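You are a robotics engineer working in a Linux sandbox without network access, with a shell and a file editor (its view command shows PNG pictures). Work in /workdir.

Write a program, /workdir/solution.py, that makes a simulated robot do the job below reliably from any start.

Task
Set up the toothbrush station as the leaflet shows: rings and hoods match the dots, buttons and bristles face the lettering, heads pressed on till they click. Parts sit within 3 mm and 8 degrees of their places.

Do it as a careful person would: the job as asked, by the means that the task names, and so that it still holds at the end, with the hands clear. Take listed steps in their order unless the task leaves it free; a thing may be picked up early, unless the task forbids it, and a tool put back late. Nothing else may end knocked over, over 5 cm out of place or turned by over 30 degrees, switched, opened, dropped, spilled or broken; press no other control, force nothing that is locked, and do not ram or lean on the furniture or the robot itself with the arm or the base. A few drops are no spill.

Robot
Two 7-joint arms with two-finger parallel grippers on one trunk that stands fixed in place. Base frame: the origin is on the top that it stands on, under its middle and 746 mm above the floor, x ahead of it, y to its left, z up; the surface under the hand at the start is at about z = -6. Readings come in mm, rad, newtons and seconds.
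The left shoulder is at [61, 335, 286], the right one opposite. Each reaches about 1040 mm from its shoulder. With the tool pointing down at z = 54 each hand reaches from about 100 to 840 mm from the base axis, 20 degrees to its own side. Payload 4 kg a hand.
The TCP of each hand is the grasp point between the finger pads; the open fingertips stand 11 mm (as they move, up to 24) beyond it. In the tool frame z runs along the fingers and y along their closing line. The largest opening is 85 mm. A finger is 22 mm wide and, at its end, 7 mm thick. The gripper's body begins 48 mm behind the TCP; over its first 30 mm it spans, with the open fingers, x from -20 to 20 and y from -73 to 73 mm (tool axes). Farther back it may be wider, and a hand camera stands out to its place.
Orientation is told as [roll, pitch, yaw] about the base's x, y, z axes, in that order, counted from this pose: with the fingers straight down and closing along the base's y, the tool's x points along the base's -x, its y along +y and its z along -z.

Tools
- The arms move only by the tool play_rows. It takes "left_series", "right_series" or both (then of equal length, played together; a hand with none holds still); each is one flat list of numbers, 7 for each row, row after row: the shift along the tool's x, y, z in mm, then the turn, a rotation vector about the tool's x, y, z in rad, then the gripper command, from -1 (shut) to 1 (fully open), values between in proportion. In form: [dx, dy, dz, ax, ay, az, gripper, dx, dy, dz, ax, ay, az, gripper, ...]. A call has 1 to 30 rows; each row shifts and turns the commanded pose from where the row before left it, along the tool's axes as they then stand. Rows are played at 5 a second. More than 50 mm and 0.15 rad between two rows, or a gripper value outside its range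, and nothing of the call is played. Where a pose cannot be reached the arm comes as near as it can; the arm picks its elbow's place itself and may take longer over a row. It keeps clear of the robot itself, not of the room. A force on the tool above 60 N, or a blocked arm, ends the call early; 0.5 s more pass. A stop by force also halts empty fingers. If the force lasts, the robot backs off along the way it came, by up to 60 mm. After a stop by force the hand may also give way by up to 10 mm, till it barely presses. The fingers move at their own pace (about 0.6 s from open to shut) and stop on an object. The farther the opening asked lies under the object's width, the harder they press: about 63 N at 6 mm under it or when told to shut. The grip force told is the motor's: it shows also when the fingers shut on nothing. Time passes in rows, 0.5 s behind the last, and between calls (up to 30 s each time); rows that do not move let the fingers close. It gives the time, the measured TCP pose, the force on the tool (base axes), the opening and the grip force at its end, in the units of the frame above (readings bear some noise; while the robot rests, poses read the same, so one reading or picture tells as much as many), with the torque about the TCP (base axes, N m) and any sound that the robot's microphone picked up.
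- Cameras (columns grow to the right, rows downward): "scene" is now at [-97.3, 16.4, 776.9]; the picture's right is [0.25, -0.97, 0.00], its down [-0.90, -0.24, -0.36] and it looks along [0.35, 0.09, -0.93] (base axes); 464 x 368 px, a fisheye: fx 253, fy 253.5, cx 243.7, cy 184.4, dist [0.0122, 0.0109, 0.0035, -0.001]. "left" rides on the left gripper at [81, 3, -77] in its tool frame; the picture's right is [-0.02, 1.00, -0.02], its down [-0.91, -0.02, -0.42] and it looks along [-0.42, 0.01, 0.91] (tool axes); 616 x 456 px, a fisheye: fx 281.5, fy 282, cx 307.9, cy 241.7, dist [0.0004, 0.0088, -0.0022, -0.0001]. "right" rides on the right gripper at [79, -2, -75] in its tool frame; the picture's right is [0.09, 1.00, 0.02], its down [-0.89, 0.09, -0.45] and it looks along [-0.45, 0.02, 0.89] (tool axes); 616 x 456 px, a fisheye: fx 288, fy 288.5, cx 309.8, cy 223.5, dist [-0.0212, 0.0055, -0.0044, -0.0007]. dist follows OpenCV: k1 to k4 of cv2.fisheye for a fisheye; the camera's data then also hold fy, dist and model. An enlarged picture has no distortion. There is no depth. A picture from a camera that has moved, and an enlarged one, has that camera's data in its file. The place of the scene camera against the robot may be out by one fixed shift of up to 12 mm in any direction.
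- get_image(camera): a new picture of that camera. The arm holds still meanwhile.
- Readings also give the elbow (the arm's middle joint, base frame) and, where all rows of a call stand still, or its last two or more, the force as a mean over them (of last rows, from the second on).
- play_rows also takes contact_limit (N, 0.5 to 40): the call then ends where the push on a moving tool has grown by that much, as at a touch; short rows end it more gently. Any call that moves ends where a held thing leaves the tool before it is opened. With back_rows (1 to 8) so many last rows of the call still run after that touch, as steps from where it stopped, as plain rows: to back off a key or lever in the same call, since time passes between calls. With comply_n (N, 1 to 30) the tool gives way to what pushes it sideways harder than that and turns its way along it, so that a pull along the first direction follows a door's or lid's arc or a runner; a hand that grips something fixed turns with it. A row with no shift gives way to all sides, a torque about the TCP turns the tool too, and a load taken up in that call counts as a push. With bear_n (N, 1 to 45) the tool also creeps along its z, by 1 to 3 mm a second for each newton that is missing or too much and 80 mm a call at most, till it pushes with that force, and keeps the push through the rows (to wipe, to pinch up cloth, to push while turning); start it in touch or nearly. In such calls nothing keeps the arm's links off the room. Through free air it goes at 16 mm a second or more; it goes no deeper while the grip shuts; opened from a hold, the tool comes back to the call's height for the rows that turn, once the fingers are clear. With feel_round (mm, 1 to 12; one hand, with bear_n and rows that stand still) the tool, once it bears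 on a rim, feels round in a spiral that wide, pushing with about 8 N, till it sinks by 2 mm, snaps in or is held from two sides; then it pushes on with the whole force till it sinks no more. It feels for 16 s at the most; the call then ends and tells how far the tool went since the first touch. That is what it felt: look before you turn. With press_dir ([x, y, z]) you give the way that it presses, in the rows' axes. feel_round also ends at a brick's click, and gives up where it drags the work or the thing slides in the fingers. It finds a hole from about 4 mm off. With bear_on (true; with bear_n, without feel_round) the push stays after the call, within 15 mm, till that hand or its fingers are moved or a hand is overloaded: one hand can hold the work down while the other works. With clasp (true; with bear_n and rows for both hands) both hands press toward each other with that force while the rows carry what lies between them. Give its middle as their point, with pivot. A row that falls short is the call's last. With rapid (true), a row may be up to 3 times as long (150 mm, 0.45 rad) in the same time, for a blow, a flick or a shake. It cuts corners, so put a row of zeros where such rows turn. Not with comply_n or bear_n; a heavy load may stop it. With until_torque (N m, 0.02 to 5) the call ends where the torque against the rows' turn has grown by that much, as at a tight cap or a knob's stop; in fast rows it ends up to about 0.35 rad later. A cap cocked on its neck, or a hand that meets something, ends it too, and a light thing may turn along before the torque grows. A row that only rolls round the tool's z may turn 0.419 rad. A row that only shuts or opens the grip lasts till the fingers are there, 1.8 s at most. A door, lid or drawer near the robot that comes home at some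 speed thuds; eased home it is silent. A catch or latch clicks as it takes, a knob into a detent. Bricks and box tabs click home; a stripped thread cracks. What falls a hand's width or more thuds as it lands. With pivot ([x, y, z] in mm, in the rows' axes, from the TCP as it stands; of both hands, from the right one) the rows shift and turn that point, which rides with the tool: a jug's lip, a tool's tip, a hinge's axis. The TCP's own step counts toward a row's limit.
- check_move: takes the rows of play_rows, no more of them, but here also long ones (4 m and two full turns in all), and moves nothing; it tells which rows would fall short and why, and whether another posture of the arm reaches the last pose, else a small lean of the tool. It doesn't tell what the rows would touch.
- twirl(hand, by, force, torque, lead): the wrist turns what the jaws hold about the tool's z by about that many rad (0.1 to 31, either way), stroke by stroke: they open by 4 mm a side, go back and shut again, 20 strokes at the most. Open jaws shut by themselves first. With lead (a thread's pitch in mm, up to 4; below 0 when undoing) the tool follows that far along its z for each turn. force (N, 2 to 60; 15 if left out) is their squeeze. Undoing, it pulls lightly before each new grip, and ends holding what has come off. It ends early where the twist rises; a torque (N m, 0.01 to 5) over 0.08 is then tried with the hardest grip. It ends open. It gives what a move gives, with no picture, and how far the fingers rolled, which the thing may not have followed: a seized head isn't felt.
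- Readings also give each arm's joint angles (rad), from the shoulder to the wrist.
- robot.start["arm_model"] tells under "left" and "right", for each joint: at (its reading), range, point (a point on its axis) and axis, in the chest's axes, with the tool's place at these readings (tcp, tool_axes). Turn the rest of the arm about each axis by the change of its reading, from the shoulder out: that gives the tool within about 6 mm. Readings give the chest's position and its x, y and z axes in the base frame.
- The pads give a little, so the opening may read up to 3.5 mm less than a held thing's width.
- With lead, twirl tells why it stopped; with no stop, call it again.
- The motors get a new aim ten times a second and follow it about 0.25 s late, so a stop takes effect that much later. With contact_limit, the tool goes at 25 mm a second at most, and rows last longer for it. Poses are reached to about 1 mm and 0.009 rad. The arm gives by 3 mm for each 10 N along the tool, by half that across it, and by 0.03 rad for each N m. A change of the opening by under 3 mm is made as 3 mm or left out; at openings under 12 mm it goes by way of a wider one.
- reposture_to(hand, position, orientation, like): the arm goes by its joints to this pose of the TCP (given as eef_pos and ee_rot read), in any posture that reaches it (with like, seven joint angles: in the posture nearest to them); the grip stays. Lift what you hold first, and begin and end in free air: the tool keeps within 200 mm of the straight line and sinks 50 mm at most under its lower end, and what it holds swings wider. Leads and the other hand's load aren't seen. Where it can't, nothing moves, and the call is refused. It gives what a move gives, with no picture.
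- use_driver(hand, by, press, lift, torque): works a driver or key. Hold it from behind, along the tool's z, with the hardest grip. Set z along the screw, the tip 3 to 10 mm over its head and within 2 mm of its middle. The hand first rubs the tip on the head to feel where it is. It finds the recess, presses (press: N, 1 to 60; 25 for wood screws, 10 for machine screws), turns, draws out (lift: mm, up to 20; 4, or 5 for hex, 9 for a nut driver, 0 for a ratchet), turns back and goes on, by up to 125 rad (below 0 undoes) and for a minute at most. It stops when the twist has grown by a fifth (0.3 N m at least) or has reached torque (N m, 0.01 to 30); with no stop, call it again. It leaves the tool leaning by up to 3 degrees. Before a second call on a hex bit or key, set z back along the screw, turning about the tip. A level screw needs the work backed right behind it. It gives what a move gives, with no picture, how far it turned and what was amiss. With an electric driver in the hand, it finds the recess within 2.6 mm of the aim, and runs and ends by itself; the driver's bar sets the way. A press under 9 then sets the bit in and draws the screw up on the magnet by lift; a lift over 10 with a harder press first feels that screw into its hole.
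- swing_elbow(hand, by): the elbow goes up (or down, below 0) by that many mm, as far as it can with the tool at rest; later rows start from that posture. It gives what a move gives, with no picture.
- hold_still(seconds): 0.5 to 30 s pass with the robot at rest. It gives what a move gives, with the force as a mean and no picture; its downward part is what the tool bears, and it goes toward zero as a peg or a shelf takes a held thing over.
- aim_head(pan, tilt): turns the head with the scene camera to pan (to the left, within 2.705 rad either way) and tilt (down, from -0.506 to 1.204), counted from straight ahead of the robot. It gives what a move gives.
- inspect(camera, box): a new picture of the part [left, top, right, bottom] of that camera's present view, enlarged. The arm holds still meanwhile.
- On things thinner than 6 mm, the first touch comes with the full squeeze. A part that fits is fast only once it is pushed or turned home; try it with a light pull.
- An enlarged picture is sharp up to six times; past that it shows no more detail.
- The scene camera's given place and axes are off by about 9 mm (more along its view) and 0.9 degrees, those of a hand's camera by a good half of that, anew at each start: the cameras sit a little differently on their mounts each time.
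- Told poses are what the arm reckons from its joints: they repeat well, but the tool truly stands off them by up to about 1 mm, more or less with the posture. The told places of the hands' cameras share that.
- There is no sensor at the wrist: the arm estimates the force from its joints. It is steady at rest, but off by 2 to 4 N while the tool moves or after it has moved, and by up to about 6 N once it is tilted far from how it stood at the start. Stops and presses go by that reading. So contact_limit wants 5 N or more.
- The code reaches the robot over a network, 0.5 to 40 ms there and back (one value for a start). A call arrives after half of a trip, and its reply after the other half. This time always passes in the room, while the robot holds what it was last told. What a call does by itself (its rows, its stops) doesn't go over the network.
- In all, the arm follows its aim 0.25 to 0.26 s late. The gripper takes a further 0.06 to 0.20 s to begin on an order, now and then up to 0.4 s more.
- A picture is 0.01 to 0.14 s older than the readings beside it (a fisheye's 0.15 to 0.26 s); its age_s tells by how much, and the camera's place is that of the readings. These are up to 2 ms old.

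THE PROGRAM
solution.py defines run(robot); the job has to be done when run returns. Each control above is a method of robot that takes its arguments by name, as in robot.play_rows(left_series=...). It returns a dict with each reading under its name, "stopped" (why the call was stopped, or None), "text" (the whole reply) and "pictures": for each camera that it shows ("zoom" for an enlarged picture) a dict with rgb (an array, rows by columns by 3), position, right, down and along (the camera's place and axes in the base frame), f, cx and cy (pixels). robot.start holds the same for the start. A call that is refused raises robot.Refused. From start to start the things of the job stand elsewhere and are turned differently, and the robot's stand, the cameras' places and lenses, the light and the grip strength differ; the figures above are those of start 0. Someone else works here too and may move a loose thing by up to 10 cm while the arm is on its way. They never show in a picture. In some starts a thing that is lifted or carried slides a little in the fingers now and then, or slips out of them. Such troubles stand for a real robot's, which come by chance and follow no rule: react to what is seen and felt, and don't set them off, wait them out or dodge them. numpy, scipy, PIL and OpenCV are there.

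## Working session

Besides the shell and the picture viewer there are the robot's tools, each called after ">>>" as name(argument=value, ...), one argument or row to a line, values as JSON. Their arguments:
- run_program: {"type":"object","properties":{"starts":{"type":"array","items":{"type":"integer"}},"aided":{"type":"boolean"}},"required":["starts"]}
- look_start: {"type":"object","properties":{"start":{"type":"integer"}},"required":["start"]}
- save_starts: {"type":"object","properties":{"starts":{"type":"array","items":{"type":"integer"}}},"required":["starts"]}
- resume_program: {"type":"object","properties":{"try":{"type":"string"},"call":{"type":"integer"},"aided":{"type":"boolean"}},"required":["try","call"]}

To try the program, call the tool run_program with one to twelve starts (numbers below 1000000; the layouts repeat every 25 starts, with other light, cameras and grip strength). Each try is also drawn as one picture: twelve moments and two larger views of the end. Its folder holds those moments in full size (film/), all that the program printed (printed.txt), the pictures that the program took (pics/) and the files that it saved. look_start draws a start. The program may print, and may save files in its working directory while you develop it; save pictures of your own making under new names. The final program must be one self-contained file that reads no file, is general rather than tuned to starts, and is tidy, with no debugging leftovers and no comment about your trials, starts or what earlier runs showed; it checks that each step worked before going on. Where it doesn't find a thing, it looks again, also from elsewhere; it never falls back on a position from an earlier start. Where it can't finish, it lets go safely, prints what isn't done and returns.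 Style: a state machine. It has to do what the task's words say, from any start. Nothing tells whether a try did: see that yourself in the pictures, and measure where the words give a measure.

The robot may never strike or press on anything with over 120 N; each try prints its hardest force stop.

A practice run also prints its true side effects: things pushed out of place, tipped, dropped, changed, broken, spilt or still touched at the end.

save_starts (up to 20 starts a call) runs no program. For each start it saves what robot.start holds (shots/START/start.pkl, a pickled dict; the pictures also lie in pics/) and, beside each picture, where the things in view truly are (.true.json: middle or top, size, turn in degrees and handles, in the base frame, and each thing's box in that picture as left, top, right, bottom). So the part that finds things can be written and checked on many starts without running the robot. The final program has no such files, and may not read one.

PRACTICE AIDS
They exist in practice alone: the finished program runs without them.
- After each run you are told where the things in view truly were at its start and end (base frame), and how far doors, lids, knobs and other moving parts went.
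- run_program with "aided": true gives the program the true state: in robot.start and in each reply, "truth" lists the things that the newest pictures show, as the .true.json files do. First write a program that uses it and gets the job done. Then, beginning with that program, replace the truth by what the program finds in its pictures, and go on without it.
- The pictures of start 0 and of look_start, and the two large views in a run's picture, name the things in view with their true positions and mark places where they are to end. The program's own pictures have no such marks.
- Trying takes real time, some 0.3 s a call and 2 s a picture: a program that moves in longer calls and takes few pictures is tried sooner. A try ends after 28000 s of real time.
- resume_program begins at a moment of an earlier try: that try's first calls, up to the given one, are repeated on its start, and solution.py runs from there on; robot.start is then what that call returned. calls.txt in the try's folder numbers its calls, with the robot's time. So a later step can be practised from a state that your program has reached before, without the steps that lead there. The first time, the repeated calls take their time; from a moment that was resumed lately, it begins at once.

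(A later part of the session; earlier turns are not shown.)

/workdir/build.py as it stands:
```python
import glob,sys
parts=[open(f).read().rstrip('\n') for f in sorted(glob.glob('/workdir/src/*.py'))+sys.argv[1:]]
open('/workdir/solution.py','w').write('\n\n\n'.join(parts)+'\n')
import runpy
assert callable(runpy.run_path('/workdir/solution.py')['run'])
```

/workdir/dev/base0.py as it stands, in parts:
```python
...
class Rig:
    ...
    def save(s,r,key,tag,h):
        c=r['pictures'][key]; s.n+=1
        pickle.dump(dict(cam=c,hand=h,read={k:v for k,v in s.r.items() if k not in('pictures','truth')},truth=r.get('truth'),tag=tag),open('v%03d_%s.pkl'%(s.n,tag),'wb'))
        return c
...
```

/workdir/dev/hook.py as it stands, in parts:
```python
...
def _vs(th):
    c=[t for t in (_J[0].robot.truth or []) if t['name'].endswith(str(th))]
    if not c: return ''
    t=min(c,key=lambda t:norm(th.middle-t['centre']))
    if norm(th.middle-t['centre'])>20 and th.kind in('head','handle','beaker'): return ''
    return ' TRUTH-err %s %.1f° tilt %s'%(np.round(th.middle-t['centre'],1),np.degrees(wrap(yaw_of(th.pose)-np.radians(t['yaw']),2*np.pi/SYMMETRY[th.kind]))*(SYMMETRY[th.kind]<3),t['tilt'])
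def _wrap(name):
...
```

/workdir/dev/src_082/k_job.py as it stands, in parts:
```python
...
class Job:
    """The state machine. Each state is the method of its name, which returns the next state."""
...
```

>>> run_program(
  starts=[336,337,338,339,340,341,342,348,352,357],
)

```text
start 336: the program ran to its end; ended at 1861 s after 1061 calls; force stops 0; side effects: none; picture: runs/083_start336/film.png
truly, at the start (base frame, mm): toothbrush handle middle [227.0, 442.0, 84.0], turned 140.0 degrees; red ring middle [412.0, -193.0, 1.0], turned -65.0 degrees; red hood middle [237.0, -490.0, 11.0], turned -89.0 degrees; toothbrush handle middle [220.0, 387.0, 83.0], turned 4.0 degrees; yellow ring middle [12.0, -209.0, 1.0], turned -45.0 degrees; yellow hood middle [484.0, -288.0, 11.0], turned -169.0 degrees; toothbrush handle middle [213.0, 331.0, 83.0], turned 74.0 degrees; green ring middle [158.0, -159.0, 1.0], turned -41.0 degrees; green hood middle [507.0, -244.0, 11.0], turned 117.0 degrees; toothbrush handle middle [207.0, 275.0, 86.0], turned 115.0 degrees; blue ring middle [65.0, -120.0, 1.0], turned 45.0 degrees; blue hood middle [182.0, -425.0, 11.0], turned 78.0 degrees; rinsing beaker middle [139.0, 195.0, 36.0], turned 26.0 degrees; rinsing beaker middle [420.0, 440.0, 36.0], turned 86.0 degrees; floss tray middle [465.0, -374.0, 14.0], turned -160.0 degrees; sand timer middle [146.0, 383.0, 33.0], turned -62.0 degrees
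truly, at the end (base frame, mm): toothbrush handle middle [303.0, 85.0, 89.0], turned -84.0 degrees; red ring middle [303.0, 85.0, 141.0], turned -1.0 degrees; red hood middle [299.0, 85.0, 213.0], turned 96.0 degrees; toothbrush handle middle [318.0, -65.0, 89.0], turned -83.0 degrees; yellow ring middle [308.0, 34.0, 141.0], turned 110.0 degrees; yellow hood middle [304.0, 35.0, 213.0], turned -84.0 degrees; toothbrush handle middle [308.0, 35.0, 89.0], turned -84.0 degrees; green ring middle [313.0, -16.0, 141.0], turned -80.0 degrees; green hood middle [309.0, -15.0, 212.0], turned -84.0 degrees; toothbrush handle middle [313.0, -16.0, 89.0], turned -84.0 degrees; blue ring middle [318.0, -65.0, 141.0], turned -14.0 degrees; blue hood middle [314.0, -65.0, 212.0], turned -84.0 degrees; rinsing beaker middle [270.0, 142.0, 48.0], turned 131.0 degrees; rinsing beaker middle [298.0, -127.0, 48.0], turned 2.0 degrees; floss tray middle [244.0, 34.0, 26.0], turned -84.0 degrees; sand timer middle [255.0, -68.0, 45.0], turned 16.0 degrees
The toothbrush station is set up.

start 337: the program ran to its end; ended at 3901 s after 2429 calls; force stops 1, the hardest at 60 N; side effects: none; picture: runs/083_start337/film.png
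truly, at the start (base frame, mm): toothbrush handle middle [230.0, 492.0, 83.0], turned 90.0 degrees; red ring middle [568.0, -167.0, -2.0], turned 98.0 degrees; red hood middle [165.0, 16.0, 8.0], turned 50.0 degrees; toothbrush handle middle [250.0, 437.0, 83.0], turned 55.0 degrees; yellow ring middle [223.0, -312.0, -2.0], turned -38.0 degrees; yellow hood middle [488.0, -165.0, 8.0], turned 105.0 degrees; toothbrush handle middle [270.0, 383.0, 83.0], turned -63.0 degrees; green ring middle [176.0, -321.0, -2.0], turned -63.0 degrees; green hood middle [175.0, -222.0, 8.0], turned -167.0 degrees; toothbrush handle middle [290.0, 328.0, 83.0], turned 53.0 degrees; blue ring middle [409.0, 43.0, -2.0], turned 127.0 degrees; blue hood middle [155.0, -64.0, 8.0], turned -99.0 degrees; rinsing beaker middle [406.0, 374.0, 34.0], turned 20.0 degrees; rinsing beaker middle [503.0, 476.0, 34.0], turned 159.0 degrees; floss tray middle [518.0, -253.0, 11.0], turned -60.0 degrees; sand timer middle [137.0, 430.0, 31.0], turned -119.0 degrees
truly, at the end (base frame, mm): toothbrush handle middle [326.0, 53.0, 89.0], turned -96.0 degrees; red ring middle [568.0, -167.0, -2.0], turned 98.0 degrees; red hood middle [165.0, 16.0, 8.0], turned 50.0 degrees; toothbrush handle middle [239.0, 434.0, 88.0], turned 67.0 degrees; yellow ring middle [329.0, 104.0, 143.0], turned 126.0 degrees; yellow hood middle [324.0, 104.0, 217.0], turned 86.0 degrees; toothbrush handle middle [329.0, 104.0, 89.0], turned -97.0 degrees; green ring middle [326.0, 53.0, 143.0], turned 113.0 degrees; green hood middle [322.0, 52.0, 217.0], turned -94.0 degrees; toothbrush handle middle [322.0, 0.0, 89.0], turned -94.0 degrees; blue ring middle [322.0, 0.0, 143.0], turned 49.0 degrees; blue hood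 middle [317.0, 0.0, 217.0], turned -94.0 degrees; rinsing beaker middle [290.0, -60.0, 46.0], turned -59.0 degrees; rinsing beaker middle [309.0, 220.0, 46.0], turned 126.0 degrees; floss tray middle [262.0, 115.0, 23.0], turned 86.0 degrees; sand timer middle [256.0, 8.0, 43.0], turned 146.0 degrees
Not in place: handle, red ring, head, red hood

start 338: the program ran to its end; ended at 1394 s after 871 calls; force stops 0; side effects: none; picture: runs/083_start338/film.png
truly, at the start (base frame, mm): toothbrush handle middle [466.0, 468.0, 79.0], turned -59.0 degrees; red ring middle [148.0, -80.0, 0.0], turned -38.0 degrees; red hood middle [287.0, -80.0, 10.0], turned -102.0 degrees; toothbrush handle middle [428.0, 432.0, 78.0], turned -13.0 degrees; yellow ring middle [309.0, -282.0, 6.0], turned -35.0 degrees; yellow hood middle [153.0, -328.0, 10.0], turned 121.0 degrees; toothbrush handle middle [389.0, 395.0, 78.0], turned -130.0 degrees; green ring middle [307.0, -426.0, 0.0], turned 114.0 degrees; green hood middle [331.0, -343.0, 10.0], turned 10.0 degrees; toothbrush handle middle [350.0, 358.0, 78.0], turned 57.0 degrees; blue ring middle [224.0, -320.0, 6.0], turned -15.0 degrees; blue hood middle [130.0, -200.0, 10.0], turned -68.0 degrees; rinsing beaker middle [672.0, 425.0, 33.0], turned 106.0 degrees; rinsing beaker middle [553.0, 433.0, 33.0], turned 73.0 degrees; floss tray middle [421.0, -232.0, 12.0], turned 96.0 degrees; sand timer middle [352.0, 549.0, 30.0], turned 163.0 degrees
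truly, at the end (base frame, mm): toothbrush handle middle [385.0, 182.0, 84.0], turned -108.0 degrees; red ring middle [385.0, 182.0, 133.0], turned -10.0 degrees; red hood middle [382.0, 184.0, 201.0], turned 72.0 degrees; toothbrush handle middle [370.0, 137.0, 84.0], turned -108.0 degrees; yellow ring middle [369.0, 137.0, 133.0], turned 5.0 degrees; yellow hood middle [366.0, 139.0, 201.0], turned -108.0 degrees; toothbrush handle middle [356.0, 92.0, 84.0], turned -108.0 degrees; green ring middle [356.0, 92.0, 133.0], turned -116.0 degrees; green hood middle [352.0, 93.0, 201.0], turned 72.0 degrees; toothbrush handle middle [340.0, 47.0, 84.0], turned -108.0 degrees; blue ring middle [340.0, 47.0, 133.0], turned -162.0 degrees; blue hood middle [335.0, 49.0, 201.0], turned 72.0 degrees; rinsing beaker middle [378.0, 245.0, 45.0], turned 73.0 degrees; rinsing beaker middle [298.0, 0.0, 45.0], turned 10.0 degrees; floss tray middle [313.0, 162.0, 24.0], turned 72.0 degrees; sand timer middle [282.0, 68.0, 42.0], turned 85.0 degrees
The toothbrush station is set up.

start 339: the program ran to its end; ended at 1229 s after 839 calls; force stops 0; side effects: none; picture: runs/083_start339/film.png
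truly, at the start (base frame, mm): toothbrush handle middle [258.0, 431.0, 80.0], turned -34.0 degrees; red ring middle [256.0, -403.0, 2.0], turned -67.0 degrees; red hood middle [423.0, -205.0, 22.0], turned 78.0 degrees; toothbrush handle middle [280.0, 382.0, 80.0], turned 0.0 degrees; yellow ring middle [225.0, -21.0, 2.0], turned 36.0 degrees; yellow hood middle [442.0, -67.0, 11.0], turned -123.0 degrees; toothbrush handle middle [303.0, 334.0, 80.0], turned 23.0 degrees; green ring middle [163.0, -261.0, 2.0], turned -104.0 degrees; green hood middle [409.0, 46.0, 11.0], turned -88.0 degrees; toothbrush handle middle [325.0, 285.0, 80.0], turned 18.0 degrees; blue ring middle [214.0, -98.0, 2.0], turned 93.0 degrees; blue hood middle [561.0, -167.0, 11.0], turned -73.0 degrees; rinsing beaker middle [355.0, 521.0, 35.0], turned -46.0 degrees; rinsing beaker middle [431.0, 342.0, 35.0], turned -160.0 degrees; floss tray middle [550.0, -269.0, 14.0], turned -109.0 degrees; sand timer middle [452.0, 450.0, 32.0], turned -109.0 degrees
truly, at the end (base frame, mm): toothbrush handle middle [342.0, 31.0, 86.0], turned -83.0 degrees; red ring middle [329.0, 125.0, 136.0], turned 83.0 degrees; red hood middle [325.0, 126.0, 204.0], turned 98.0 degrees; toothbrush handle middle [329.0, 125.0, 86.0], turned -83.0 degrees; yellow ring middle [335.0, 80.0, 136.0], turned 135.0 degrees; yellow hood middle [331.0, 78.0, 204.0], turned -82.0 degrees; toothbrush handle middle [335.0, 79.0, 86.0], turned -83.0 degrees; green ring middle [342.0, 31.0, 136.0], turned 129.0 degrees; green hood middle [338.0, 31.0, 204.0], turned 98.0 degrees; toothbrush handle middle [349.0, -17.0, 86.0], turned -83.0 degrees; blue ring middle [349.0, -17.0, 136.0], turned 115.0 degrees; blue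 hood middle [345.0, -17.0, 204.0], turned 98.0 degrees; rinsing beaker middle [294.0, 179.0, 46.0], turned -114.0 degrees; rinsing beaker middle [331.0, -77.0, 46.0], turned 148.0 degrees; floss tray middle [274.0, 74.0, 25.0], turned -82.0 degrees; sand timer middle [287.0, -22.0, 43.0], turned -176.0 degrees
The toothbrush station is set up.

start 340: the program ran to its end; ended at 1161 s after 812 calls; force stops 0; side effects: none; picture: runs/083_start340/film.png
truly, at the start (base frame, mm): toothbrush handle middle [178.0, 348.0, 81.0], turned 81.0 degrees; red ring middle [468.0, -133.0, -3.0], turned -47.0 degrees; red hood middle [602.0, -413.0, 8.0], turned 123.0 degrees; toothbrush handle middle [194.0, 294.0, 82.0], turned -176.0 degrees; yellow ring middle [531.0, -247.0, -3.0], turned -107.0 degrees; yellow hood middle [274.0, -395.0, 8.0], turned -91.0 degrees; toothbrush handle middle [210.0, 239.0, 83.0], turned -42.0 degrees; green ring middle [293.0, -547.0, -3.0], turned 152.0 degrees; green hood middle [214.0, -25.0, 8.0], turned -106.0 degrees; toothbrush handle middle [226.0, 185.0, 81.0], turned 15.0 degrees; blue ring middle [511.0, -203.0, -3.0], turned -132.0 degrees; blue hood middle [234.0, -261.0, 8.0], turned -122.0 degrees; rinsing beaker middle [445.0, 362.0, 33.0], turned -139.0 degrees; rinsing beaker middle [360.0, 334.0, 33.0], turned -156.0 degrees; floss tray middle [544.0, -403.0, 10.0], turned 110.0 degrees; sand timer middle [323.0, 272.0, 29.0], turned -128.0 degrees
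truly, at the end (base frame, mm): toothbrush handle middle [355.0, -4.0, 87.0], turned -78.0 degrees; red ring middle [355.0, -4.0, 140.0], turned 40.0 degrees; red hood middle [351.0, -5.0, 212.0], turned -78.0 degrees; toothbrush handle middle [366.0, -54.0, 87.0], turned -79.0 degrees; yellow ring middle [365.0, -54.0, 140.0], turned -65.0 degrees; yellow hood middle [361.0, -55.0, 212.0], turned -78.0 degrees; toothbrush handle middle [376.0, -104.0, 87.0], turned -79.0 degrees; green ring middle [377.0, -104.0, 140.0], turned -92.0 degrees; green hood middle [371.0, -104.0, 212.0], turned -78.0 degrees; toothbrush handle middle [387.0, -153.0, 87.0], turned -78.0 degrees; blue ring middle [386.0, -154.0, 140.0], turned -166.0 degrees; blue hood middle [383.0, -154.0, 212.0], turned -79.0 degrees; rinsing beaker middle [316.0, 50.0, 45.0], turned 172.0 degrees; rinsing beaker middle [372.0, -218.0, 45.0], turned 141.0 degrees; floss tray middle [301.0, -62.0, 22.0], turned -78.0 degrees; sand timer middle [321.0, -163.0, 42.0], turned 168.0 degrees
The toothbrush station is set up.

start 341: the program ran to its end; ended at 1504 s after 983 calls; force stops 0; side effects: none; picture: runs/083_start341/film.png
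truly, at the start (base frame, mm): toothbrush handle middle [311.0, 570.0, 81.0], turned 20.0 degrees; red ring middle [260.0, -106.0, 14.0], turned 87.0 degrees; red hood middle [491.0, -217.0, 13.0], turned -15.0 degrees; toothbrush handle middle [302.0, 517.0, 81.0], turned -1.0 degrees; yellow ring middle [182.0, -156.0, 14.0], turned -164.0 degrees; yellow hood middle [192.0, -329.0, 13.0], turned -129.0 degrees; toothbrush handle middle [294.0, 465.0, 81.0], turned -131.0 degrees; green ring middle [157.0, -51.0, 4.0], turned -83.0 degrees; green hood middle [242.0, 173.0, 13.0], turned 145.0 degrees; toothbrush handle middle [286.0, 413.0, 81.0], turned -127.0 degrees; blue ring middle [343.0, -323.0, 4.0], turned 93.0 degrees; blue hood middle [384.0, -67.0, 13.0], turned 133.0 degrees; rinsing beaker middle [664.0, 349.0, 36.0], turned 23.0 degrees; rinsing beaker middle [530.0, 635.0, 36.0], turned 95.0 degrees; floss tray middle [362.0, -222.0, 16.0], turned -119.0 degrees; sand timer middle [482.0, 375.0, 34.0], turned -18.0 degrees
truly, at the end (base frame, mm): toothbrush handle middle [381.0, 215.0, 87.0], turned -96.0 degrees; red ring middle [381.0, 215.0, 136.0], turned -141.0 degrees; red hood middle [377.0, 216.0, 204.0], turned 84.0 degrees; toothbrush handle middle [376.0, 168.0, 87.0], turned -97.0 degrees; yellow ring middle [376.0, 168.0, 136.0], turned 86.0 degrees; yellow hood middle [371.0, 169.0, 204.0], turned 84.0 degrees; toothbrush handle middle [371.0, 121.0, 87.0], turned -95.0 degrees; green ring middle [371.0, 120.0, 136.0], turned -139.0 degrees; green hood middle [367.0, 122.0, 204.0], turned 84.0 degrees; toothbrush handle middle [366.0, 74.0, 87.0], turned -96.0 degrees; blue ring middle [366.0, 75.0, 136.0], turned 144.0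 degrees; blue hood middle [362.0, 74.0, 204.0], turned 84.0 degrees; rinsing beaker middle [334.0, 20.0, 48.0], turned -105.0 degrees; rinsing beaker middle [362.0, 275.0, 48.0], turned 59.0 degrees; floss tray middle [316.0, 178.0, 27.0], turned -96.0 degrees; sand timer middle [306.0, 84.0, 45.0], turned -69.0 degrees
The toothbrush station is set up.

start 342: the program ran to its end; ended at 1399 s after 892 calls; force stops 0; side effects: none; picture: runs/083_start342/film.png
truly, at the start (base frame, mm): toothbrush handle middle [261.0, 379.0, 79.0], turned -75.0 degrees; red ring middle [135.0, -391.0, -1.0], turned -36.0 degrees; red hood middle [154.0, -264.0, 9.0], turned 48.0 degrees; toothbrush handle middle [248.0, 327.0, 79.0], turned 174.0 degrees; yellow ring middle [406.0, -191.0, -1.0], turned -137.0 degrees; yellow hood middle [199.0, -101.0, 9.0], turned 90.0 degrees; toothbrush handle middle [235.0, 274.0, 79.0], turned 154.0 degrees; green ring middle [364.0, -239.0, 9.0], turned 140.0 degrees; green hood middle [225.0, -29.0, 9.0], turned -76.0 degrees; toothbrush handle middle [222.0, 222.0, 80.0], turned -136.0 degrees; blue hood middle [407.0, -379.0, 9.0], turned -68.0 degrees; rinsing beaker middle [448.0, 448.0, 33.0], turned 85.0 degrees; rinsing beaker middle [565.0, 320.0, 33.0], turned -128.0 degrees; floss tray middle [511.0, -358.0, 12.0], turned 35.0 degrees; sand timer middle [406.0, 365.0, 30.0], turned 96.0 degrees; brush head middle [349.0, -257.0, 43.0], turned -81.0 degrees
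truly, at the end (base frame, mm): toothbrush handle middle [371.0, -60.0, 85.0], turned -98.0 degrees; red ring middle [393.0, 83.0, 135.0], turned 152.0 degrees; red hood middle [389.0, 82.0, 204.0], turned -99.0 degrees; toothbrush handle middle [394.0, 82.0, 85.0], turned -98.0 degrees; yellow ring middle [385.0, 35.0, 135.0], turned -160.0 degrees; yellow hood middle [380.0, 35.0, 204.0], turned 81.0 degrees; toothbrush handle middle [385.0, 35.0, 85.0], turned -98.0 degrees; green ring middle [378.0, -13.0, 135.0], turned 146.0 degrees; green hood middle [374.0, -11.0, 204.0], turned -99.0 degrees; toothbrush handle middle [378.0, -12.0, 85.0], turned -99.0 degrees; blue ring middle [371.0, -60.0, 135.0], turned 116.0 degrees; blue hood middle [367.0, -59.0, 204.0], turned 81.0 degrees; rinsing beaker middle [376.0, 144.0, 45.0], turned 46.0 degrees; rinsing beaker middle [335.0, -113.0, 45.0], turned 178.0 degrees; floss tray middle [323.0, 51.0, 23.0], turned -99.0 degrees; sand timer middle [309.0, -48.0, 42.0], turned 42.0 degrees
The toothbrush station is set up.

start 348: the program ran to its end; ended at 1284 s after 837 calls; force stops 0; side effects: none; picture: runs/083_start348/film.png
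truly, at the start (base frame, mm): toothbrush handle middle [846.0, 253.0, 80.0], turned -21.0 degrees; red ring middle [63.0, -127.0, 0.0], turned -84.0 degrees; red hood middle [372.0, 184.0, 10.0], turned 121.0 degrees; toothbrush handle middle [792.0, 246.0, 82.0], turned -25.0 degrees; yellow ring middle [479.0, 210.0, 0.0], turned -115.0 degrees; yellow hood middle [159.0, -110.0, 10.0], turned 65.0 degrees; toothbrush handle middle [737.0, 240.0, 80.0], turned -51.0 degrees; green ring middle [252.0, 298.0, 0.0], turned -172.0 degrees; green hood middle [265.0, 225.0, 10.0], turned -144.0 degrees; toothbrush handle middle [683.0, 234.0, 80.0], turned 1.0 degrees; blue ring middle [125.0, 112.0, 10.0], turned 74.0 degrees; blue hood middle [70.0, 130.0, 10.0], turned 30.0 degrees; rinsing beaker middle [668.0, -21.0, 34.0], turned 113.0 degrees; rinsing beaker middle [786.0, 125.0, 34.0], turned 56.0 degrees; floss tray middle [240.0, -99.0, 12.0], turned 103.0 degrees; sand timer middle [847.0, -4.0, 31.0], turned 109.0 degrees
truly, at the end (base frame, mm): toothbrush handle middle [549.0, 59.0, 86.0], turned -178.0 degrees; red ring middle [598.0, 60.0, 137.0], turned 130.0 degrees; red hood middle [599.0, 65.0, 207.0], turned -178.0 degrees; toothbrush handle middle [598.0, 60.0, 86.0], turned -178.0 degrees; yellow ring middle [549.0, 60.0, 137.0], turned -131.0 degrees; yellow hood middle [550.0, 63.0, 207.0], turned 2.0 degrees; toothbrush handle middle [452.0, 56.0, 86.0], turned -177.0 degrees; green ring middle [501.0, 59.0, 137.0], turned 53.0 degrees; green hood middle [501.0, 63.0, 207.0], turned -178.0 degrees; toothbrush handle middle [501.0, 59.0, 86.0], turned -178.0 degrees; blue ring middle [452.0, 56.0, 137.0], turned 120.0 degrees; blue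 hood middle [452.0, 60.0, 207.0], turned 2.0 degrees; rinsing beaker middle [394.0, 81.0, 45.0], turned 115.0 degrees; rinsing beaker middle [657.0, 89.0, 45.0], turned 44.0 degrees; floss tray middle [553.0, 124.0, 24.0], turned -178.0 degrees; sand timer middle [453.0, 119.0, 42.0], turned 36.0 degrees
The toothbrush station is set up.

start 352: the program ran to its end; ended at 1451 s after 919 calls; force stops 0; side effects: none; picture: runs/083_start352/film.png
truly, at the start (base frame, mm): toothbrush handle middle [305.0, 289.0, 74.0], turned 81.0 degrees; red ring middle [331.0, -489.0, -6.0], turned -156.0 degrees; red hood middle [203.0, -540.0, 4.0], turned 17.0 degrees; toothbrush handle middle [294.0, 236.0, 74.0], turned 137.0 degrees; yellow ring middle [411.0, -443.0, -6.0], turned 136.0 degrees; toothbrush handle middle [282.0, 183.0, 74.0], turned -90.0 degrees; green ring middle [194.0, -445.0, 4.0], turned 46.0 degrees; green hood middle [188.0, -486.0, 14.0], turned 91.0 degrees; toothbrush handle middle [271.0, 130.0, 74.0], turned -153.0 degrees; blue ring middle [361.0, -181.0, -6.0], turned -76.0 degrees; blue hood middle [355.0, -272.0, 4.0], turned -108.0 degrees; rinsing beaker middle [431.0, 212.0, 28.0], turned 45.0 degrees; rinsing beaker middle [402.0, 94.0, 28.0], turned 86.0 degrees; floss tray middle [334.0, -403.0, 7.0], turned -109.0 degrees; sand timer middle [115.0, 122.0, 25.0], turned 36.0 degrees; brush head middle [276.0, -332.0, 38.0], turned -123.0 degrees
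truly, at the end (base frame, mm): toothbrush handle middle [309.0, -19.0, 80.0], turned -102.0 degrees; red ring middle [309.0, -20.0, 130.0], turned -90.0 degrees; red hood middle [306.0, -18.0, 199.0], turned 78.0 degrees; toothbrush handle middle [280.0, -161.0, 80.0], turned -101.0 degrees; yellow ring middle [300.0, -68.0, 130.0], turned -160.0 degrees; yellow hood middle [295.0, -66.0, 199.0], turned 78.0 degrees; toothbrush handle middle [300.0, -68.0, 80.0], turned -101.0 degrees; green ring middle [290.0, -116.0, 130.0], turned 124.0 degrees; green hood middle [286.0, -114.0, 199.0], turned -102.0 degrees; toothbrush handle middle [290.0, -116.0, 80.0], turned -103.0 degrees; blue ring middle [280.0, -162.0, 130.0], turned 17.0 degrees; blue hood middle [276.0, -160.0, 199.0], turned -102.0 degrees; rinsing beaker middle [295.0, 42.0, 40.0], turned 3.0 degrees; rinsing beaker middle [242.0, -214.0, 40.0], turned 59.0 degrees; floss tray middle [239.0, -50.0, 18.0], turned -101.0 degrees; sand timer middle [219.0, -147.0, 37.0], turned 100.0 degrees
The toothbrush station is set up.

start 357: the program ran to its end; ended at 1310 s after 883 calls; force stops 0; side effects: none; picture: runs/083_start357/film.png
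truly, at the start (base frame, mm): toothbrush handle middle [207.0, 356.0, 77.0], turned -80.0 degrees; red hood middle [486.0, -283.0, 7.0], turned -158.0 degrees; toothbrush handle middle [198.0, 302.0, 77.0], turned 130.0 degrees; yellow ring middle [364.0, -180.0, -3.0], turned 23.0 degrees; yellow hood middle [414.0, -297.0, 7.0], turned -5.0 degrees; toothbrush handle middle [190.0, 248.0, 77.0], turned 108.0 degrees; green ring middle [319.0, -581.0, -3.0], turned -66.0 degrees; green hood middle [473.0, -433.0, 7.0], turned -84.0 degrees; toothbrush handle middle [181.0, 194.0, 77.0], turned -114.0 degrees; blue hood middle [170.0, -377.0, 7.0], turned -11.0 degrees; rinsing beaker middle [342.0, 362.0, 31.0], turned -20.0 degrees; rinsing beaker middle [385.0, 283.0, 31.0], turned -42.0 degrees; floss tray middle [55.0, -156.0, 9.0], turned 32.0 degrees; sand timer middle [40.0, 124.0, 28.0], turned 94.0 degrees; brush head middle [334.0, -306.0, 41.0], turned -61.0 degrees; brush head middle [357.0, -329.0, 41.0], turned -107.0 degrees
truly, at the end (base frame, mm): toothbrush handle middle [269.0, 26.0, 83.0], turned -89.0 degrees; red ring middle [269.0, 26.0, 133.0], turned -144.0 degrees; red hood middle [265.0, 25.0, 203.0], turned -89.0 degrees; toothbrush handle middle [271.0, -23.0, 83.0], turned -88.0 degrees; yellow ring middle [271.0, -23.0, 133.0], turned 39.0 degrees; yellow hood middle [267.0, -23.0, 203.0], turned 92.0 degrees; toothbrush handle middle [273.0, -72.0, 83.0], turned -90.0 degrees; green ring middle [273.0, -72.0, 133.0], turned 42.0 degrees; green hood middle [269.0, -72.0, 203.0], turned 92.0 degrees; toothbrush handle middle [274.0, -121.0, 83.0], turned -89.0 degrees; blue ring middle [274.0, -120.0, 133.0], turned -118.0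 degrees; blue hood middle [270.0, -121.0, 203.0], turned -88.0 degrees; rinsing beaker middle [241.0, 82.0, 42.0], turned -79.0 degrees; rinsing beaker middle [249.0, -181.0, 42.0], turned -115.0 degrees; floss tray middle [207.0, -20.0, 21.0], turned 91.0 degrees; sand timer middle [210.0, -120.0, 39.0], turned 81.0 degrees
The toothbrush station is set up.
```

```bash
cd /workdir; python -c "
from PIL import Image
im=Image.open('runs/083_start337/film.png'); im.thumbnail((1200,1200)); im.save('pics/a.png')"; ls runs/083_start337 runs/083_start337/film; ls runs/083_start337/pics | wc -l; ls runs/083_start337/pics | sed -n '1,4p;200,204p'; sed -n 400,404p runs/083_start337/calls.txt; sed -n 250,270p src/i_plan.py; grep -n "def rack_of" -A16 src/j_scene.py
```

```text
runs/083_start337:
calls.txt
film
film.png
pics
printed.txt
solution.py

runs/083_start337/film:
00_0s.png
01_99s.png
02_171s.png
03_384s.png
04_597s.png
05_1029s.png
06_1270s.png
07_1750s.png
08_2158s.png
09_2946s.png
10_3452s.png
11_3901s.png
1332
000_left.json
000_left.png
000_right.json
000_right.png
1147_zoom.png
114_zoom.json
114_zoom.png
1151_zoom.json
1151_zoom.png
400 620.8 s play_rows
401 626.1 s play_rows
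402 627.0 s play_rows
403 627.0 s inspect
404 627.0 s inspect
    grasp = raised(raised(grasp, part.at(part.pose @ pick.spin)), part.at(goal))
    return Move(totals.min(), arm, part, pick.spin, grasp.pose, goal, grasp.width, pick.opening)


def rock(arm, foot, axis, cycles, twist=0.0, rise=0.0, swivel=0.0):
    """Rocks a held handle about an axis through its foot while turning it, raising it or swivelling it to and fro."""
    arm.move(*(shift(foot + Z * rise * share) @ turn(axis * 0.06 * np.sin(2 * np.pi * cycles * share))
               @ turn(Z * (twist * share + swivel * np.sin(6 * np.pi * share))) @ shift(-foot) @ arm.aim
               for share in np.linspace(0, 1, 8 * cycles + 1)))


def untwist(handle, rack):
    """The turn that frees a handle, which jams in its socket unless it stands about square; 0 if it is free."""
    askew = wrap(yaw_of(handle.pose) - yaw_of(rack.pose), np.pi)
    askew, play = (askew, 0.25) if abs(askew) < 1 else (wrap(askew, QUARTER), 0.07)
    return -askew - 0.04 * np.sign(askew) if abs(askew) > play else 0.0
242:    def rack_of(self, part):
243-        """The rack, if this part stands in it."""
244-        rack = self.props.get("rack")
245-        return rack if rack and Prism(rack.points()).gap(part.point([(0, 0, 5)])) < 0 else None
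246-
247-    def rack_rose(self, views, handle, rise):
248-        """Whether views show that the rack came along with a handle that was raised so far."""
249-        rack, foot = self.props["rack"], handle.pose[:3, 3]
250-        ends = rack.point([(-112, 0, 0), (112, 0, 0)])
251-        hinge = ends[norm(ends - foot).argmax()]
252-        tipped = shift(hinge) @ turn(np.cross(foot - hinge, Z) * rise / norm(foot - hinge) ** 2) @ shift(-hinge)
253-        blockers = self.blockers(rack) + [solid for view in views for solid in view.screens]
254-        guesses = [close_in(rack.at(change @ rack.pose), views, blockers)[0] for change in (np.eye(4), tipped, shift(Z * rise))]
255-        seen = best_fit([rack, *guesses], views, (2, 2, 1, 0.02, 0.01, 0.03), blockers, shift(foot))
256-        return (apply(seen.pose @ inverse(rack.pose), foot) - foot)[2] > rise / 2
257-
258-    def in_sight(self, thing, view):
```

View /workdir/pics/a.png

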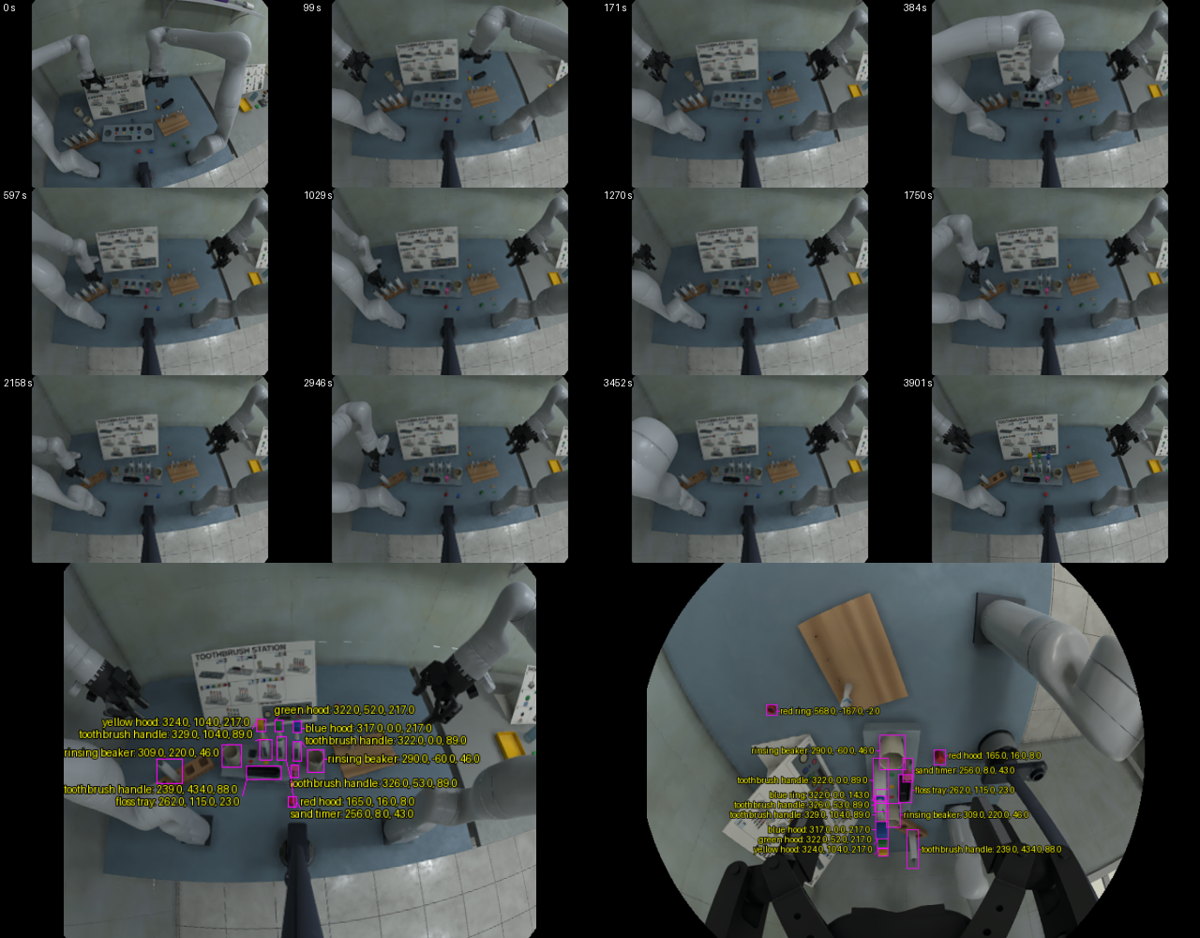

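```bash
cd /workdir && ls dev/*.py | tr '\n' ' ' | cut -c1-1500; cat > dev/upto_handles.py <<'EOF'
_choose0=Job.choose
def _choose1(self):
    if _N[0]>1150 or all(s.part for s in self.seats if s.kind=='handle'): raise RuntimeError('enough')
    return _choose0(self)
Job.choose=_choose1
EOF
cat > dev/nofinal.py <<'EOF'
_run9=run
def run(robot):
    _run9(robot); raise RuntimeError('practice build')
EOF
python build.py dev/upto_handles.py dev/hook.py dev/nofinal.py; rm -f log.txt
```

```text
dev/aimshow.py dev/at.py dev/b1.py dev/b10.py dev/b11.py dev/b12.py dev/b2.py dev/b3.py dev/b4.py dev/b5.py dev/b6.py dev/b7.py dev/b8.py dev/b9.py dev/base0.py dev/cal1.py dev/chk.py dev/drop.py dev/dropcfg.py dev/e1.py dev/e10.py dev/e2.py dev/e3.py dev/e4.py dev/e5.py dev/e6.py dev/e7.py dev/e8.py dev/e9.py dev/ed.py dev/final_083.py dev/final_a.py dev/hook.py dev/k_job_twohands.py dev/lib.py dev/mc.py dev/meas.py dev/meas2.py dev/meas3.py dev/pk.py dev/resume.py dev/show.py dev/solution_047.py dev/t1.py dev/t10.py dev/t100.py dev/t11.py dev/t12.py dev/t13.py dev/t14.py dev/t15.py dev/t16.py dev/t17.py dev/t18.py dev/t19.py dev/t2.py dev/t20.py dev/t21.py dev/t22.py dev/t23.py dev/t24.py dev/t25.py dev/t26.py dev/t27.py dev/t28.py dev/t29.py dev/t3.py dev/t30.py dev/t31.py dev/t32.py dev/t33.py dev/t34.py dev/t35.py dev/t36.py dev/t37.py dev/t38.py dev/t39.py dev/t4.py dev/t40.py dev/t41.py dev/t42.py dev/t43.py dev/t44.py dev/t45.py dev/t46.py dev/t47.py dev/t48.py dev/t49.py dev/t5.py dev/t50.py dev/t51.py dev/t52.py dev/t53.py dev/t54.py dev/t55.py dev/t56.py dev/t57.py dev/t58.py dev/t6.py dev/t60.py dev/t61.py dev/t62.py dev/t63.py dev/t64.py dev/t65.py dev/t66.py dev/t67.py dev/t68.py dev/t69.py dev/t7.py dev/t70.py dev/t71.py dev/t72.py dev/t73.py dev/t74.py dev/t75.py dev/t76.py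 dev/t77.py dev/t78.py dev/t79.py dev/t8.py dev/t80.py dev/t81.py dev/t82.py dev/t83.py dev/t84.py dev/t9.py dev/t90.py dev/t91.py dev/t92.py dev/t93.py dev/t94.py dev/t95.py dev/t96.py dev/
```

>>> run_program(
  starts=[337,362,387],
  aided=true,
)

```text
start 337: the program crashed; ended at 1167 s after 748 calls; force stops 0; side effects: none; picture: runs/084_start337/film.png
truly, at the start (base frame, mm): toothbrush handle middle [230.0, 492.0, 83.0], turned 90.0 degrees; red ring middle [568.0, -167.0, -2.0], turned 98.0 degrees; red hood middle [165.0, 16.0, 8.0], turned 50.0 degrees; toothbrush handle middle [250.0, 437.0, 83.0], turned 55.0 degrees; yellow ring middle [223.0, -312.0, -2.0], turned -38.0 degrees; yellow hood middle [488.0, -165.0, 8.0], turned 105.0 degrees; toothbrush handle middle [270.0, 383.0, 83.0], turned -63.0 degrees; green ring middle [176.0, -321.0, -2.0], turned -63.0 degrees; green hood middle [175.0, -222.0, 8.0], turned -167.0 degrees; toothbrush handle middle [290.0, 328.0, 83.0], turned 53.0 degrees; blue ring middle [409.0, 43.0, -2.0], turned 127.0 degrees; blue hood middle [155.0, -64.0, 8.0], turned -99.0 degrees; rinsing beaker middle [406.0, 374.0, 34.0], turned 20.0 degrees; rinsing beaker middle [503.0, 476.0, 34.0], turned 159.0 degrees; floss tray middle [518.0, -253.0, 11.0], turned -60.0 degrees; sand timer middle [137.0, 430.0, 31.0], turned -119.0 degrees
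truly, at the end (base frame, mm): toothbrush handle middle [330.0, 103.0, 89.0], turned -95.0 degrees; red ring middle [568.0, -167.0, -2.0], turned 98.0 degrees; red hood middle [165.0, 16.0, 8.0], turned 50.0 degrees; toothbrush handle middle [332.0, 155.0, 89.0], turned -94.0 degrees; yellow ring middle [223.0, -312.0, -2.0], turned -38.0 degrees; yellow hood middle [488.0, -165.0, 8.0], turned 105.0 degrees; toothbrush handle middle [327.0, 52.0, 89.0], turned -94.0 degrees; green ring middle [176.0, -321.0, -2.0], turned -63.0 degrees; green hood middle [175.0, -222.0, 8.0], turned -167.0 degrees; toothbrush handle middle [323.0, 0.0, 89.0], turned -94.0 degrees; blue ring middle [409.0, 43.0, -2.0], turned 127.0 degrees; blue hood middle [155.0, -64.0, 8.0], turned -99.0 degrees; rinsing beaker middle [289.0, -60.0, 46.0], turned -59.0 degrees; rinsing beaker middle [308.0, 221.0, 46.0], turned 126.0 degrees; floss tray middle [263.0, 115.0, 23.0], turned 86.0 degrees; sand timer middle [254.0, 8.0, 43.0], turned 146.0 degrees
=f(self)
           ~^^^^^^
  File "solution.py", line 2620, in _choose1
    if _N[0]>1150 or all(s.part for s in self.seats if s.kind=='handle'): raise RuntimeError('enough')
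                                                                          ^^^^^^^^^^^^^^^^^^^^^^^^^^^^
RuntimeError: enough

Traceback (most recent call last):
  File "solution.py", line 2752, in run
    _run9(robot); raise RuntimeError('practice build')
                  ^^^^^^^^^^^^^^^^^^^^^^^^^^^^^^^^^^^^
RuntimeError: practice build

start 362: the program crashed; ended at 903 s after 599 calls; force stops 0; side effects: none; picture: runs/084_start362/film.png
truly, at the start (base frame, mm): toothbrush handle middle [230.0, 492.0, 83.0], turned 90.0 degrees; red ring middle [568.0, -167.0, -2.0], turned 98.0 degrees; red hood middle [165.0, 16.0, 8.0], turned 50.0 degrees; toothbrush handle middle [250.0, 437.0, 83.0], turned 55.0 degrees; yellow ring middle [223.0, -312.0, -2.0], turned -38.0 degrees; yellow hood middle [488.0, -165.0, 8.0], turned 105.0 degrees; toothbrush handle middle [270.0, 383.0, 83.0], turned -63.0 degrees; green ring middle [176.0, -321.0, -2.0], turned -63.0 degrees; green hood middle [175.0, -222.0, 8.0], turned -167.0 degrees; toothbrush handle middle [290.0, 328.0, 83.0], turned 53.0 degrees; blue ring middle [409.0, 43.0, -2.0], turned 127.0 degrees; blue hood middle [155.0, -64.0, 8.0], turned -99.0 degrees; rinsing beaker middle [406.0, 374.0, 34.0], turned 20.0 degrees; rinsing beaker middle [503.0, 476.0, 34.0], turned 159.0 degrees; floss tray middle [518.0, -253.0, 11.0], turned -60.0 degrees; sand timer middle [137.0, 430.0, 31.0], turned -119.0 degrees
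truly, at the end (base frame, mm): toothbrush handle middle [326.0, 52.0, 89.0], turned -94.0 degrees; red ring middle [568.0, -167.0, -2.0], turned 98.0 degrees; red hood middle [165.0, 16.0, 8.0], turned 50.0 degrees; toothbrush handle middle [334.0, 156.0, 89.0], turned -94.0 degrees; yellow ring middle [223.0, -312.0, -2.0], turned -38.0 degrees; yellow hood middle [488.0, -165.0, 8.0], turned 105.0 degrees; toothbrush handle middle [330.0, 104.0, 89.0], turned -95.0 degrees; green ring middle [176.0, -321.0, -2.0], turned -63.0 degrees; green hood middle [175.0, -222.0, 8.0], turned -167.0 degrees; toothbrush handle middle [322.0, 2.0, 89.0], turned -93.0 degrees; blue ring middle [409.0, 43.0, -2.0], turned 127.0 degrees; blue hood middle [155.0, -64.0, 8.0], turned -99.0 degrees; rinsing beaker middle [289.0, -60.0, 46.0], turned -59.0 degrees; rinsing beaker middle [309.0, 220.0, 46.0], turned 126.0 degrees; floss tray middle [263.0, 113.0, 23.0], turned 86.0 degrees; sand timer middle [256.0, 8.0, 43.0], turned 147.0 degrees
=f(self)
           ~^^^^^^
  File "solution.py", line 2620, in _choose1
    if _N[0]>1150 or all(s.part for s in self.seats if s.kind=='handle'): raise RuntimeError('enough')
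                                                                          ^^^^^^^^^^^^^^^^^^^^^^^^^^^^
RuntimeError: enough

Traceback (most recent call last):
  File "solution.py", line 2752, in run
    _run9(robot); raise RuntimeError('practice build')
                  ^^^^^^^^^^^^^^^^^^^^^^^^^^^^^^^^^^^^
RuntimeError: practice build

start 387: the program crashed; ended at 829 s after 551 calls; force stops 0; side effects: none; picture: runs/084_start387/film.png
truly, at the start (base frame, mm): toothbrush handle middle [230.0, 492.0, 83.0], turned 90.0 degrees; red ring middle [568.0, -167.0, -2.0], turned 98.0 degrees; red hood middle [165.0, 16.0, 8.0], turned 50.0 degrees; toothbrush handle middle [250.0, 437.0, 83.0], turned 55.0 degrees; yellow ring middle [223.0, -312.0, -2.0], turned -38.0 degrees; yellow hood middle [488.0, -165.0, 8.0], turned 105.0 degrees; toothbrush handle middle [270.0, 383.0, 83.0], turned -63.0 degrees; green ring middle [176.0, -321.0, -2.0], turned -63.0 degrees; green hood middle [175.0, -222.0, 8.0], turned -167.0 degrees; toothbrush handle middle [290.0, 328.0, 83.0], turned 53.0 degrees; blue ring middle [409.0, 43.0, -2.0], turned 127.0 degrees; blue hood middle [155.0, -64.0, 8.0], turned -99.0 degrees; rinsing beaker middle [406.0, 374.0, 34.0], turned 20.0 degrees; rinsing beaker middle [503.0, 476.0, 34.0], turned 159.0 degrees; floss tray middle [518.0, -253.0, 11.0], turned -60.0 degrees; sand timer middle [137.0, 430.0, 31.0], turned -119.0 degrees
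truly, at the end (base frame, mm): toothbrush handle middle [329.0, 104.0, 89.0], turned -94.0 degrees; red ring middle [568.0, -167.0, -2.0], turned 98.0 degrees; red hood middle [165.0, 16.0, 8.0], turned 50.0 degrees; toothbrush handle middle [333.0, 156.0, 89.0], turned -94.0 degrees; yellow ring middle [223.0, -312.0, -2.0], turned -38.0 degrees; yellow hood middle [488.0, -165.0, 8.0], turned 105.0 degrees; toothbrush handle middle [326.0, 53.0, 89.0], turned -95.0 degrees; green ring middle [176.0, -321.0, -2.0], turned -63.0 degrees; green hood middle [175.0, -222.0, 8.0], turned -167.0 degrees; toothbrush handle middle [322.0, 0.0, 89.0], turned -94.0 degrees; blue ring middle [409.0, 43.0, -2.0], turned 127.0 degrees; blue hood middle [155.0, -64.0, 8.0], turned -99.0 degrees; rinsing beaker middle [289.0, -60.0, 46.0], turned -59.0 degrees; rinsing beaker middle [308.0, 220.0, 46.0], turned 36.0 degrees; floss tray middle [263.0, 115.0, 23.0], turned 86.0 degrees; sand timer middle [256.0, 8.0, 43.0], turned 147.0 degrees
=f(self)
           ~^^^^^^
  File "solution.py", line 2620, in _choose1
    if _N[0]>1150 or all(s.part for s in self.seats if s.kind=='handle'): raise RuntimeError('enough')
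                                                                          ^^^^^^^^^^^^^^^^^^^^^^^^^^^^
RuntimeError: enough

Traceback (most recent call last):
  File "solution.py", line 2752, in run
    _run9(robot); raise RuntimeError('practice build')
                  ^^^^^^^^^^^^^^^^^^^^^^^^^^^^^^^^^^^^
RuntimeError: practice build
```

```bash
cd /workdir; grep -E "^==|^!!|^ \* (rack|examine|track handle)| = (handle|rack)" runs/084_start337/log.txt | grep -v "beaker\|timer\|tray" | sed -e 's/ lean 0.0°//g' -e 's/grasp \[[^]]*\]//' -e 's/TRUTH-err//' | cut -c1-150 | awk '/^ \* rack/{printf "%s", " R" $3 " " $4 " " $7; next}{print "\n" $0}' | grep -v '^$' | cut -c1-330; diff <(awk '{print $1,$4}' runs/083_start337/calls.txt) <(awk '{print $1,$4}' runs/084_start337/calls.txt) | head -3
```

```text
 R(260.3 410.3 -69.8°)
 = rack (260.3 410.3 -6.4 | -69.8°) 1.038 
 = handle (230.6 492.4 -0.1 | 89.7°)    [0.6 0.4 0.4] -0.3° tilt 0
 = handle (249.7 437.8 -0.1 | 56.1°)    [-0.3  0.8  0.5] 1.1° tilt 0
 = handle (289.9 328.6 -0.2 | 53.3°)    [-0.1  0.6  0.4] 0.3° tilt 0
 = handle (270.2 383.5 -0.2 | -62.5°)    [0.2 0.5 0.3] 0.5° tilt 0
 R(260.2 410.7 -69.9°)
 * examine [('(230.5 492.4 -0.2 | 90.5°)', '  [0.5 0.4 0.4] 0.5° tilt 0')] rack (260.2 410.7 -6.4 | -69.9°)
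== #279 handle TWIST left cost 9.7 tilt 0.00 0.00 w 30.1 44  (230.5 492.4 -0.2 | 90.5°) cpu 1.0
 * track handle True [-0.24  0.68  0.02] 0.0° [0.89 0.91]   [0.2 1.1 0.4] 0.5° tilt 0
 * track handle True [ 0.07 -0.01  0.06] 0.0° [0.87 0.91]   [0.2 1.  0.4] 0.5° tilt 0
 R(260.1 410.8 -69.7°) R(259.7 410.8 -69.4°) R(259.3 410.6 -69.4°)
 * examine [('(230.3 492.3 -0.3 | 112.0°)', '  [2.3 2.3 0.2] -0.0° tilt 0')] rack (259.3 410.6 -6.4 | -69.4°)
== #330 handle TWIST left cost 12.9 tilt 0.00 0.00 w 27.8 42  (248.5 438.1 -0.2 | 63.0°) cpu 0.5
 * track handle True [0.83 0.06 0.02] 0.0° [0.85 0.78]   [0.4 1.2 0.4] 10.0° tilt 0
 * track handle True [ 0.48 -0.09  0.04] 0.0° [0.89 0.8 ]   [0.6 1.2 0.4] 10.0° tilt 0
 R(261.1 410.9 -64.9°) R(261.3 410.9 -61.7°) R(260.5 410.2 -63.3°) R(260.4 409.8 -64.5°) R(260.9 410.1 -63.2°) R(260.7 409.3 -62.9°) R(258.4 408.7 -68.2°)
 * examine [('(248.2 438.1 -0.3 | 54.5°)', '  [-0.8  2.1  0.3] -0.5° tilt 1')] rack (258.4 408.7 -6.4 | -68.2°)
== #413 handle TWIST left cost 11.5 tilt 0.00 0.00 w 26.2 40  (248.2 438.1 -0.3 | 54.5°) cpu 1.1
 * track handle True [ 0.98 -0.85 -0.11] -0.4° [0.83 0.91]   [0.2 1.2 0.2] -0.9° tilt 1
 * track handle True [-1.09  0.   -0.17] 1.0° [0.88 0.91]   [-0.2  1.3 -0. ] 0.1° tilt 1
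 R(258.6 409.9 -69.8°) R(256.0 408.1 -68.9°) R(256.3 408.1 -68.9°) R(256.3 407.0 -68.7°)
 * examine [('(246.6 436.3 -0.1 | 22.6°)', '  [2.6 3.3 0.5] -0.4° tilt 0')] rack (256.3 407.0 -6.4 | -68.7°)
== #471 handle TWIST left cost 11.4 tilt 0.00 0.00 w 26.2 40  (287.4 325.8 -0.2 | 54.8°) cpu 0.5
 * track handle True [ 0.19 -0.15 -0.08] -0.0° [0.87 0.91]   [-0.4  0.6  0.3] 0.7° tilt 0
 * track handle True [-0.63  0.21 -0.1 ] -0.1° [0.9  0.92]   [-0.7  0.7  0.2] 0.6° tilt 0
 R(248.7 403.8 -63.1°) R(241.5 400.1 -58.7°) R(241.5 400.0 -58.4°) R(240.9 400.4 -58.8°) R(241.6 399.9 -59.0°) R(241.1 400.4 -59.1°) R(236.9 398.5 -56.1°) R(236.8 398.7 -56.6°) R(237.3 399.0 -57.1°) R(239.2 399.8 -58.3°) R(239.5 400.3 -58.8°) R(240.8 401.0 -59.8°) R(250.1 406.4 -67.0°)
 * examine [('(287.1 325.9 -0.3 | 57.0°)', '  [ 1.1 -0.1  0.3] -0.0° tilt 0')] rack (250.1 406.4 -6.4 | -67.0°)
== #594 handle WRENCH !! right cost 12.3 tilt 0.50 0.50 w 30.1 44  (287.1 325.9 -0.3 | 57.0°) cpu 1.2
 R(253.6 406.6 -65.6°)
 * examine [('(286.9 325.9 -0.4 | 110.8°)', '  [-3.1 -1.1  0.2] -0.2° tilt 0')] rack (253.6 406.6 -6.4 | -65.6°)
== #646 handle  left cost 11.9 tilt 0.00 0.00 w 30.1 44  (286.9 325.9 -0.4 | 110.8°) cpu 1.2
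 * track handle True [3.23 1.5  0.05] 0.0° [0.85 0.89]   [0.1 0.4 0.2] -0.2° tilt 0
 * track handle True [0.05 0.28 0.1 ] 0.0° [0.86 0.91]   [0.2 0.6 0.3] -0.2° tilt 0
 * track handle True [ 0.39 -0.25 -0.02] 0.0° [0.85 0.92]   [0.1 0.2 0.6] 0.1° tilt 0
== #672 handle  left cost 12.5 tilt 0.25 0.25 w 30.1 44  (265.4 380.5 -0.3 | -57.9°) cpu 1.0
 * track handle True [ 0.83 -0.45  0.03] 0.0° [0.85 0.88]   [0.2 1.1 0.3] 0.1° tilt 0
 * track handle True [ 0.06 -0.28  0.09] -0.0° [0.85 0.89]   [0.2 0.9 0.4] 0.1° tilt 0
 * track handle True [ 0.62 -0.07 -0.01] 0.0° [0.82 0.91]   [-0.4 -0.2  0.5] 0.1° tilt 0
== #697 handle  left cost 12.7 tilt 0.00 0.00 w 30.1 44  (219.2 486.2 -0.3 | 115.8°) cpu 0.8
 * track handle True [-3.42 -0.29  0.02] 0.0° [0.83 0.91]   [-0.2  0.9  0.3] 1.8° tilt 0
 * track handle True [ 0.26 -0.19  0.03] -0.0° [0.87 0.89]   [-0.1  0.7  0.3] 1.8° tilt 0
 * track handle True [ 0.3  -0.96  0.02] 0.0° [0.86 0.91]   [0.1 0.  0.6] 1.1° tilt 0
== #723 handle  left cost 11.9 tilt 0.25 0.25 w 30.1 44  (242.3 435.4 -0.1 | 25.7°) cpu 0.5
 * track handle True [-2.34 -2.7   0.06] 0.0° [0.86 0.74]   [-0.   0.7  0.6] -0.3° tilt 0
 * track handle True [ 0.05 -0.13  0.02] 0.0° [0.89 0.76]   [-0.   0.6  0.6] -0.3° tilt 0
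 * track handle True [-0.91 -0.11 -0.01] 0.0° [0.86 0.91]   [0.5 0.6 0.5] 0.1° tilt 0
!! EXC choose #748 RuntimeError ['enough']
343c343
< 343 play_rows
---
```

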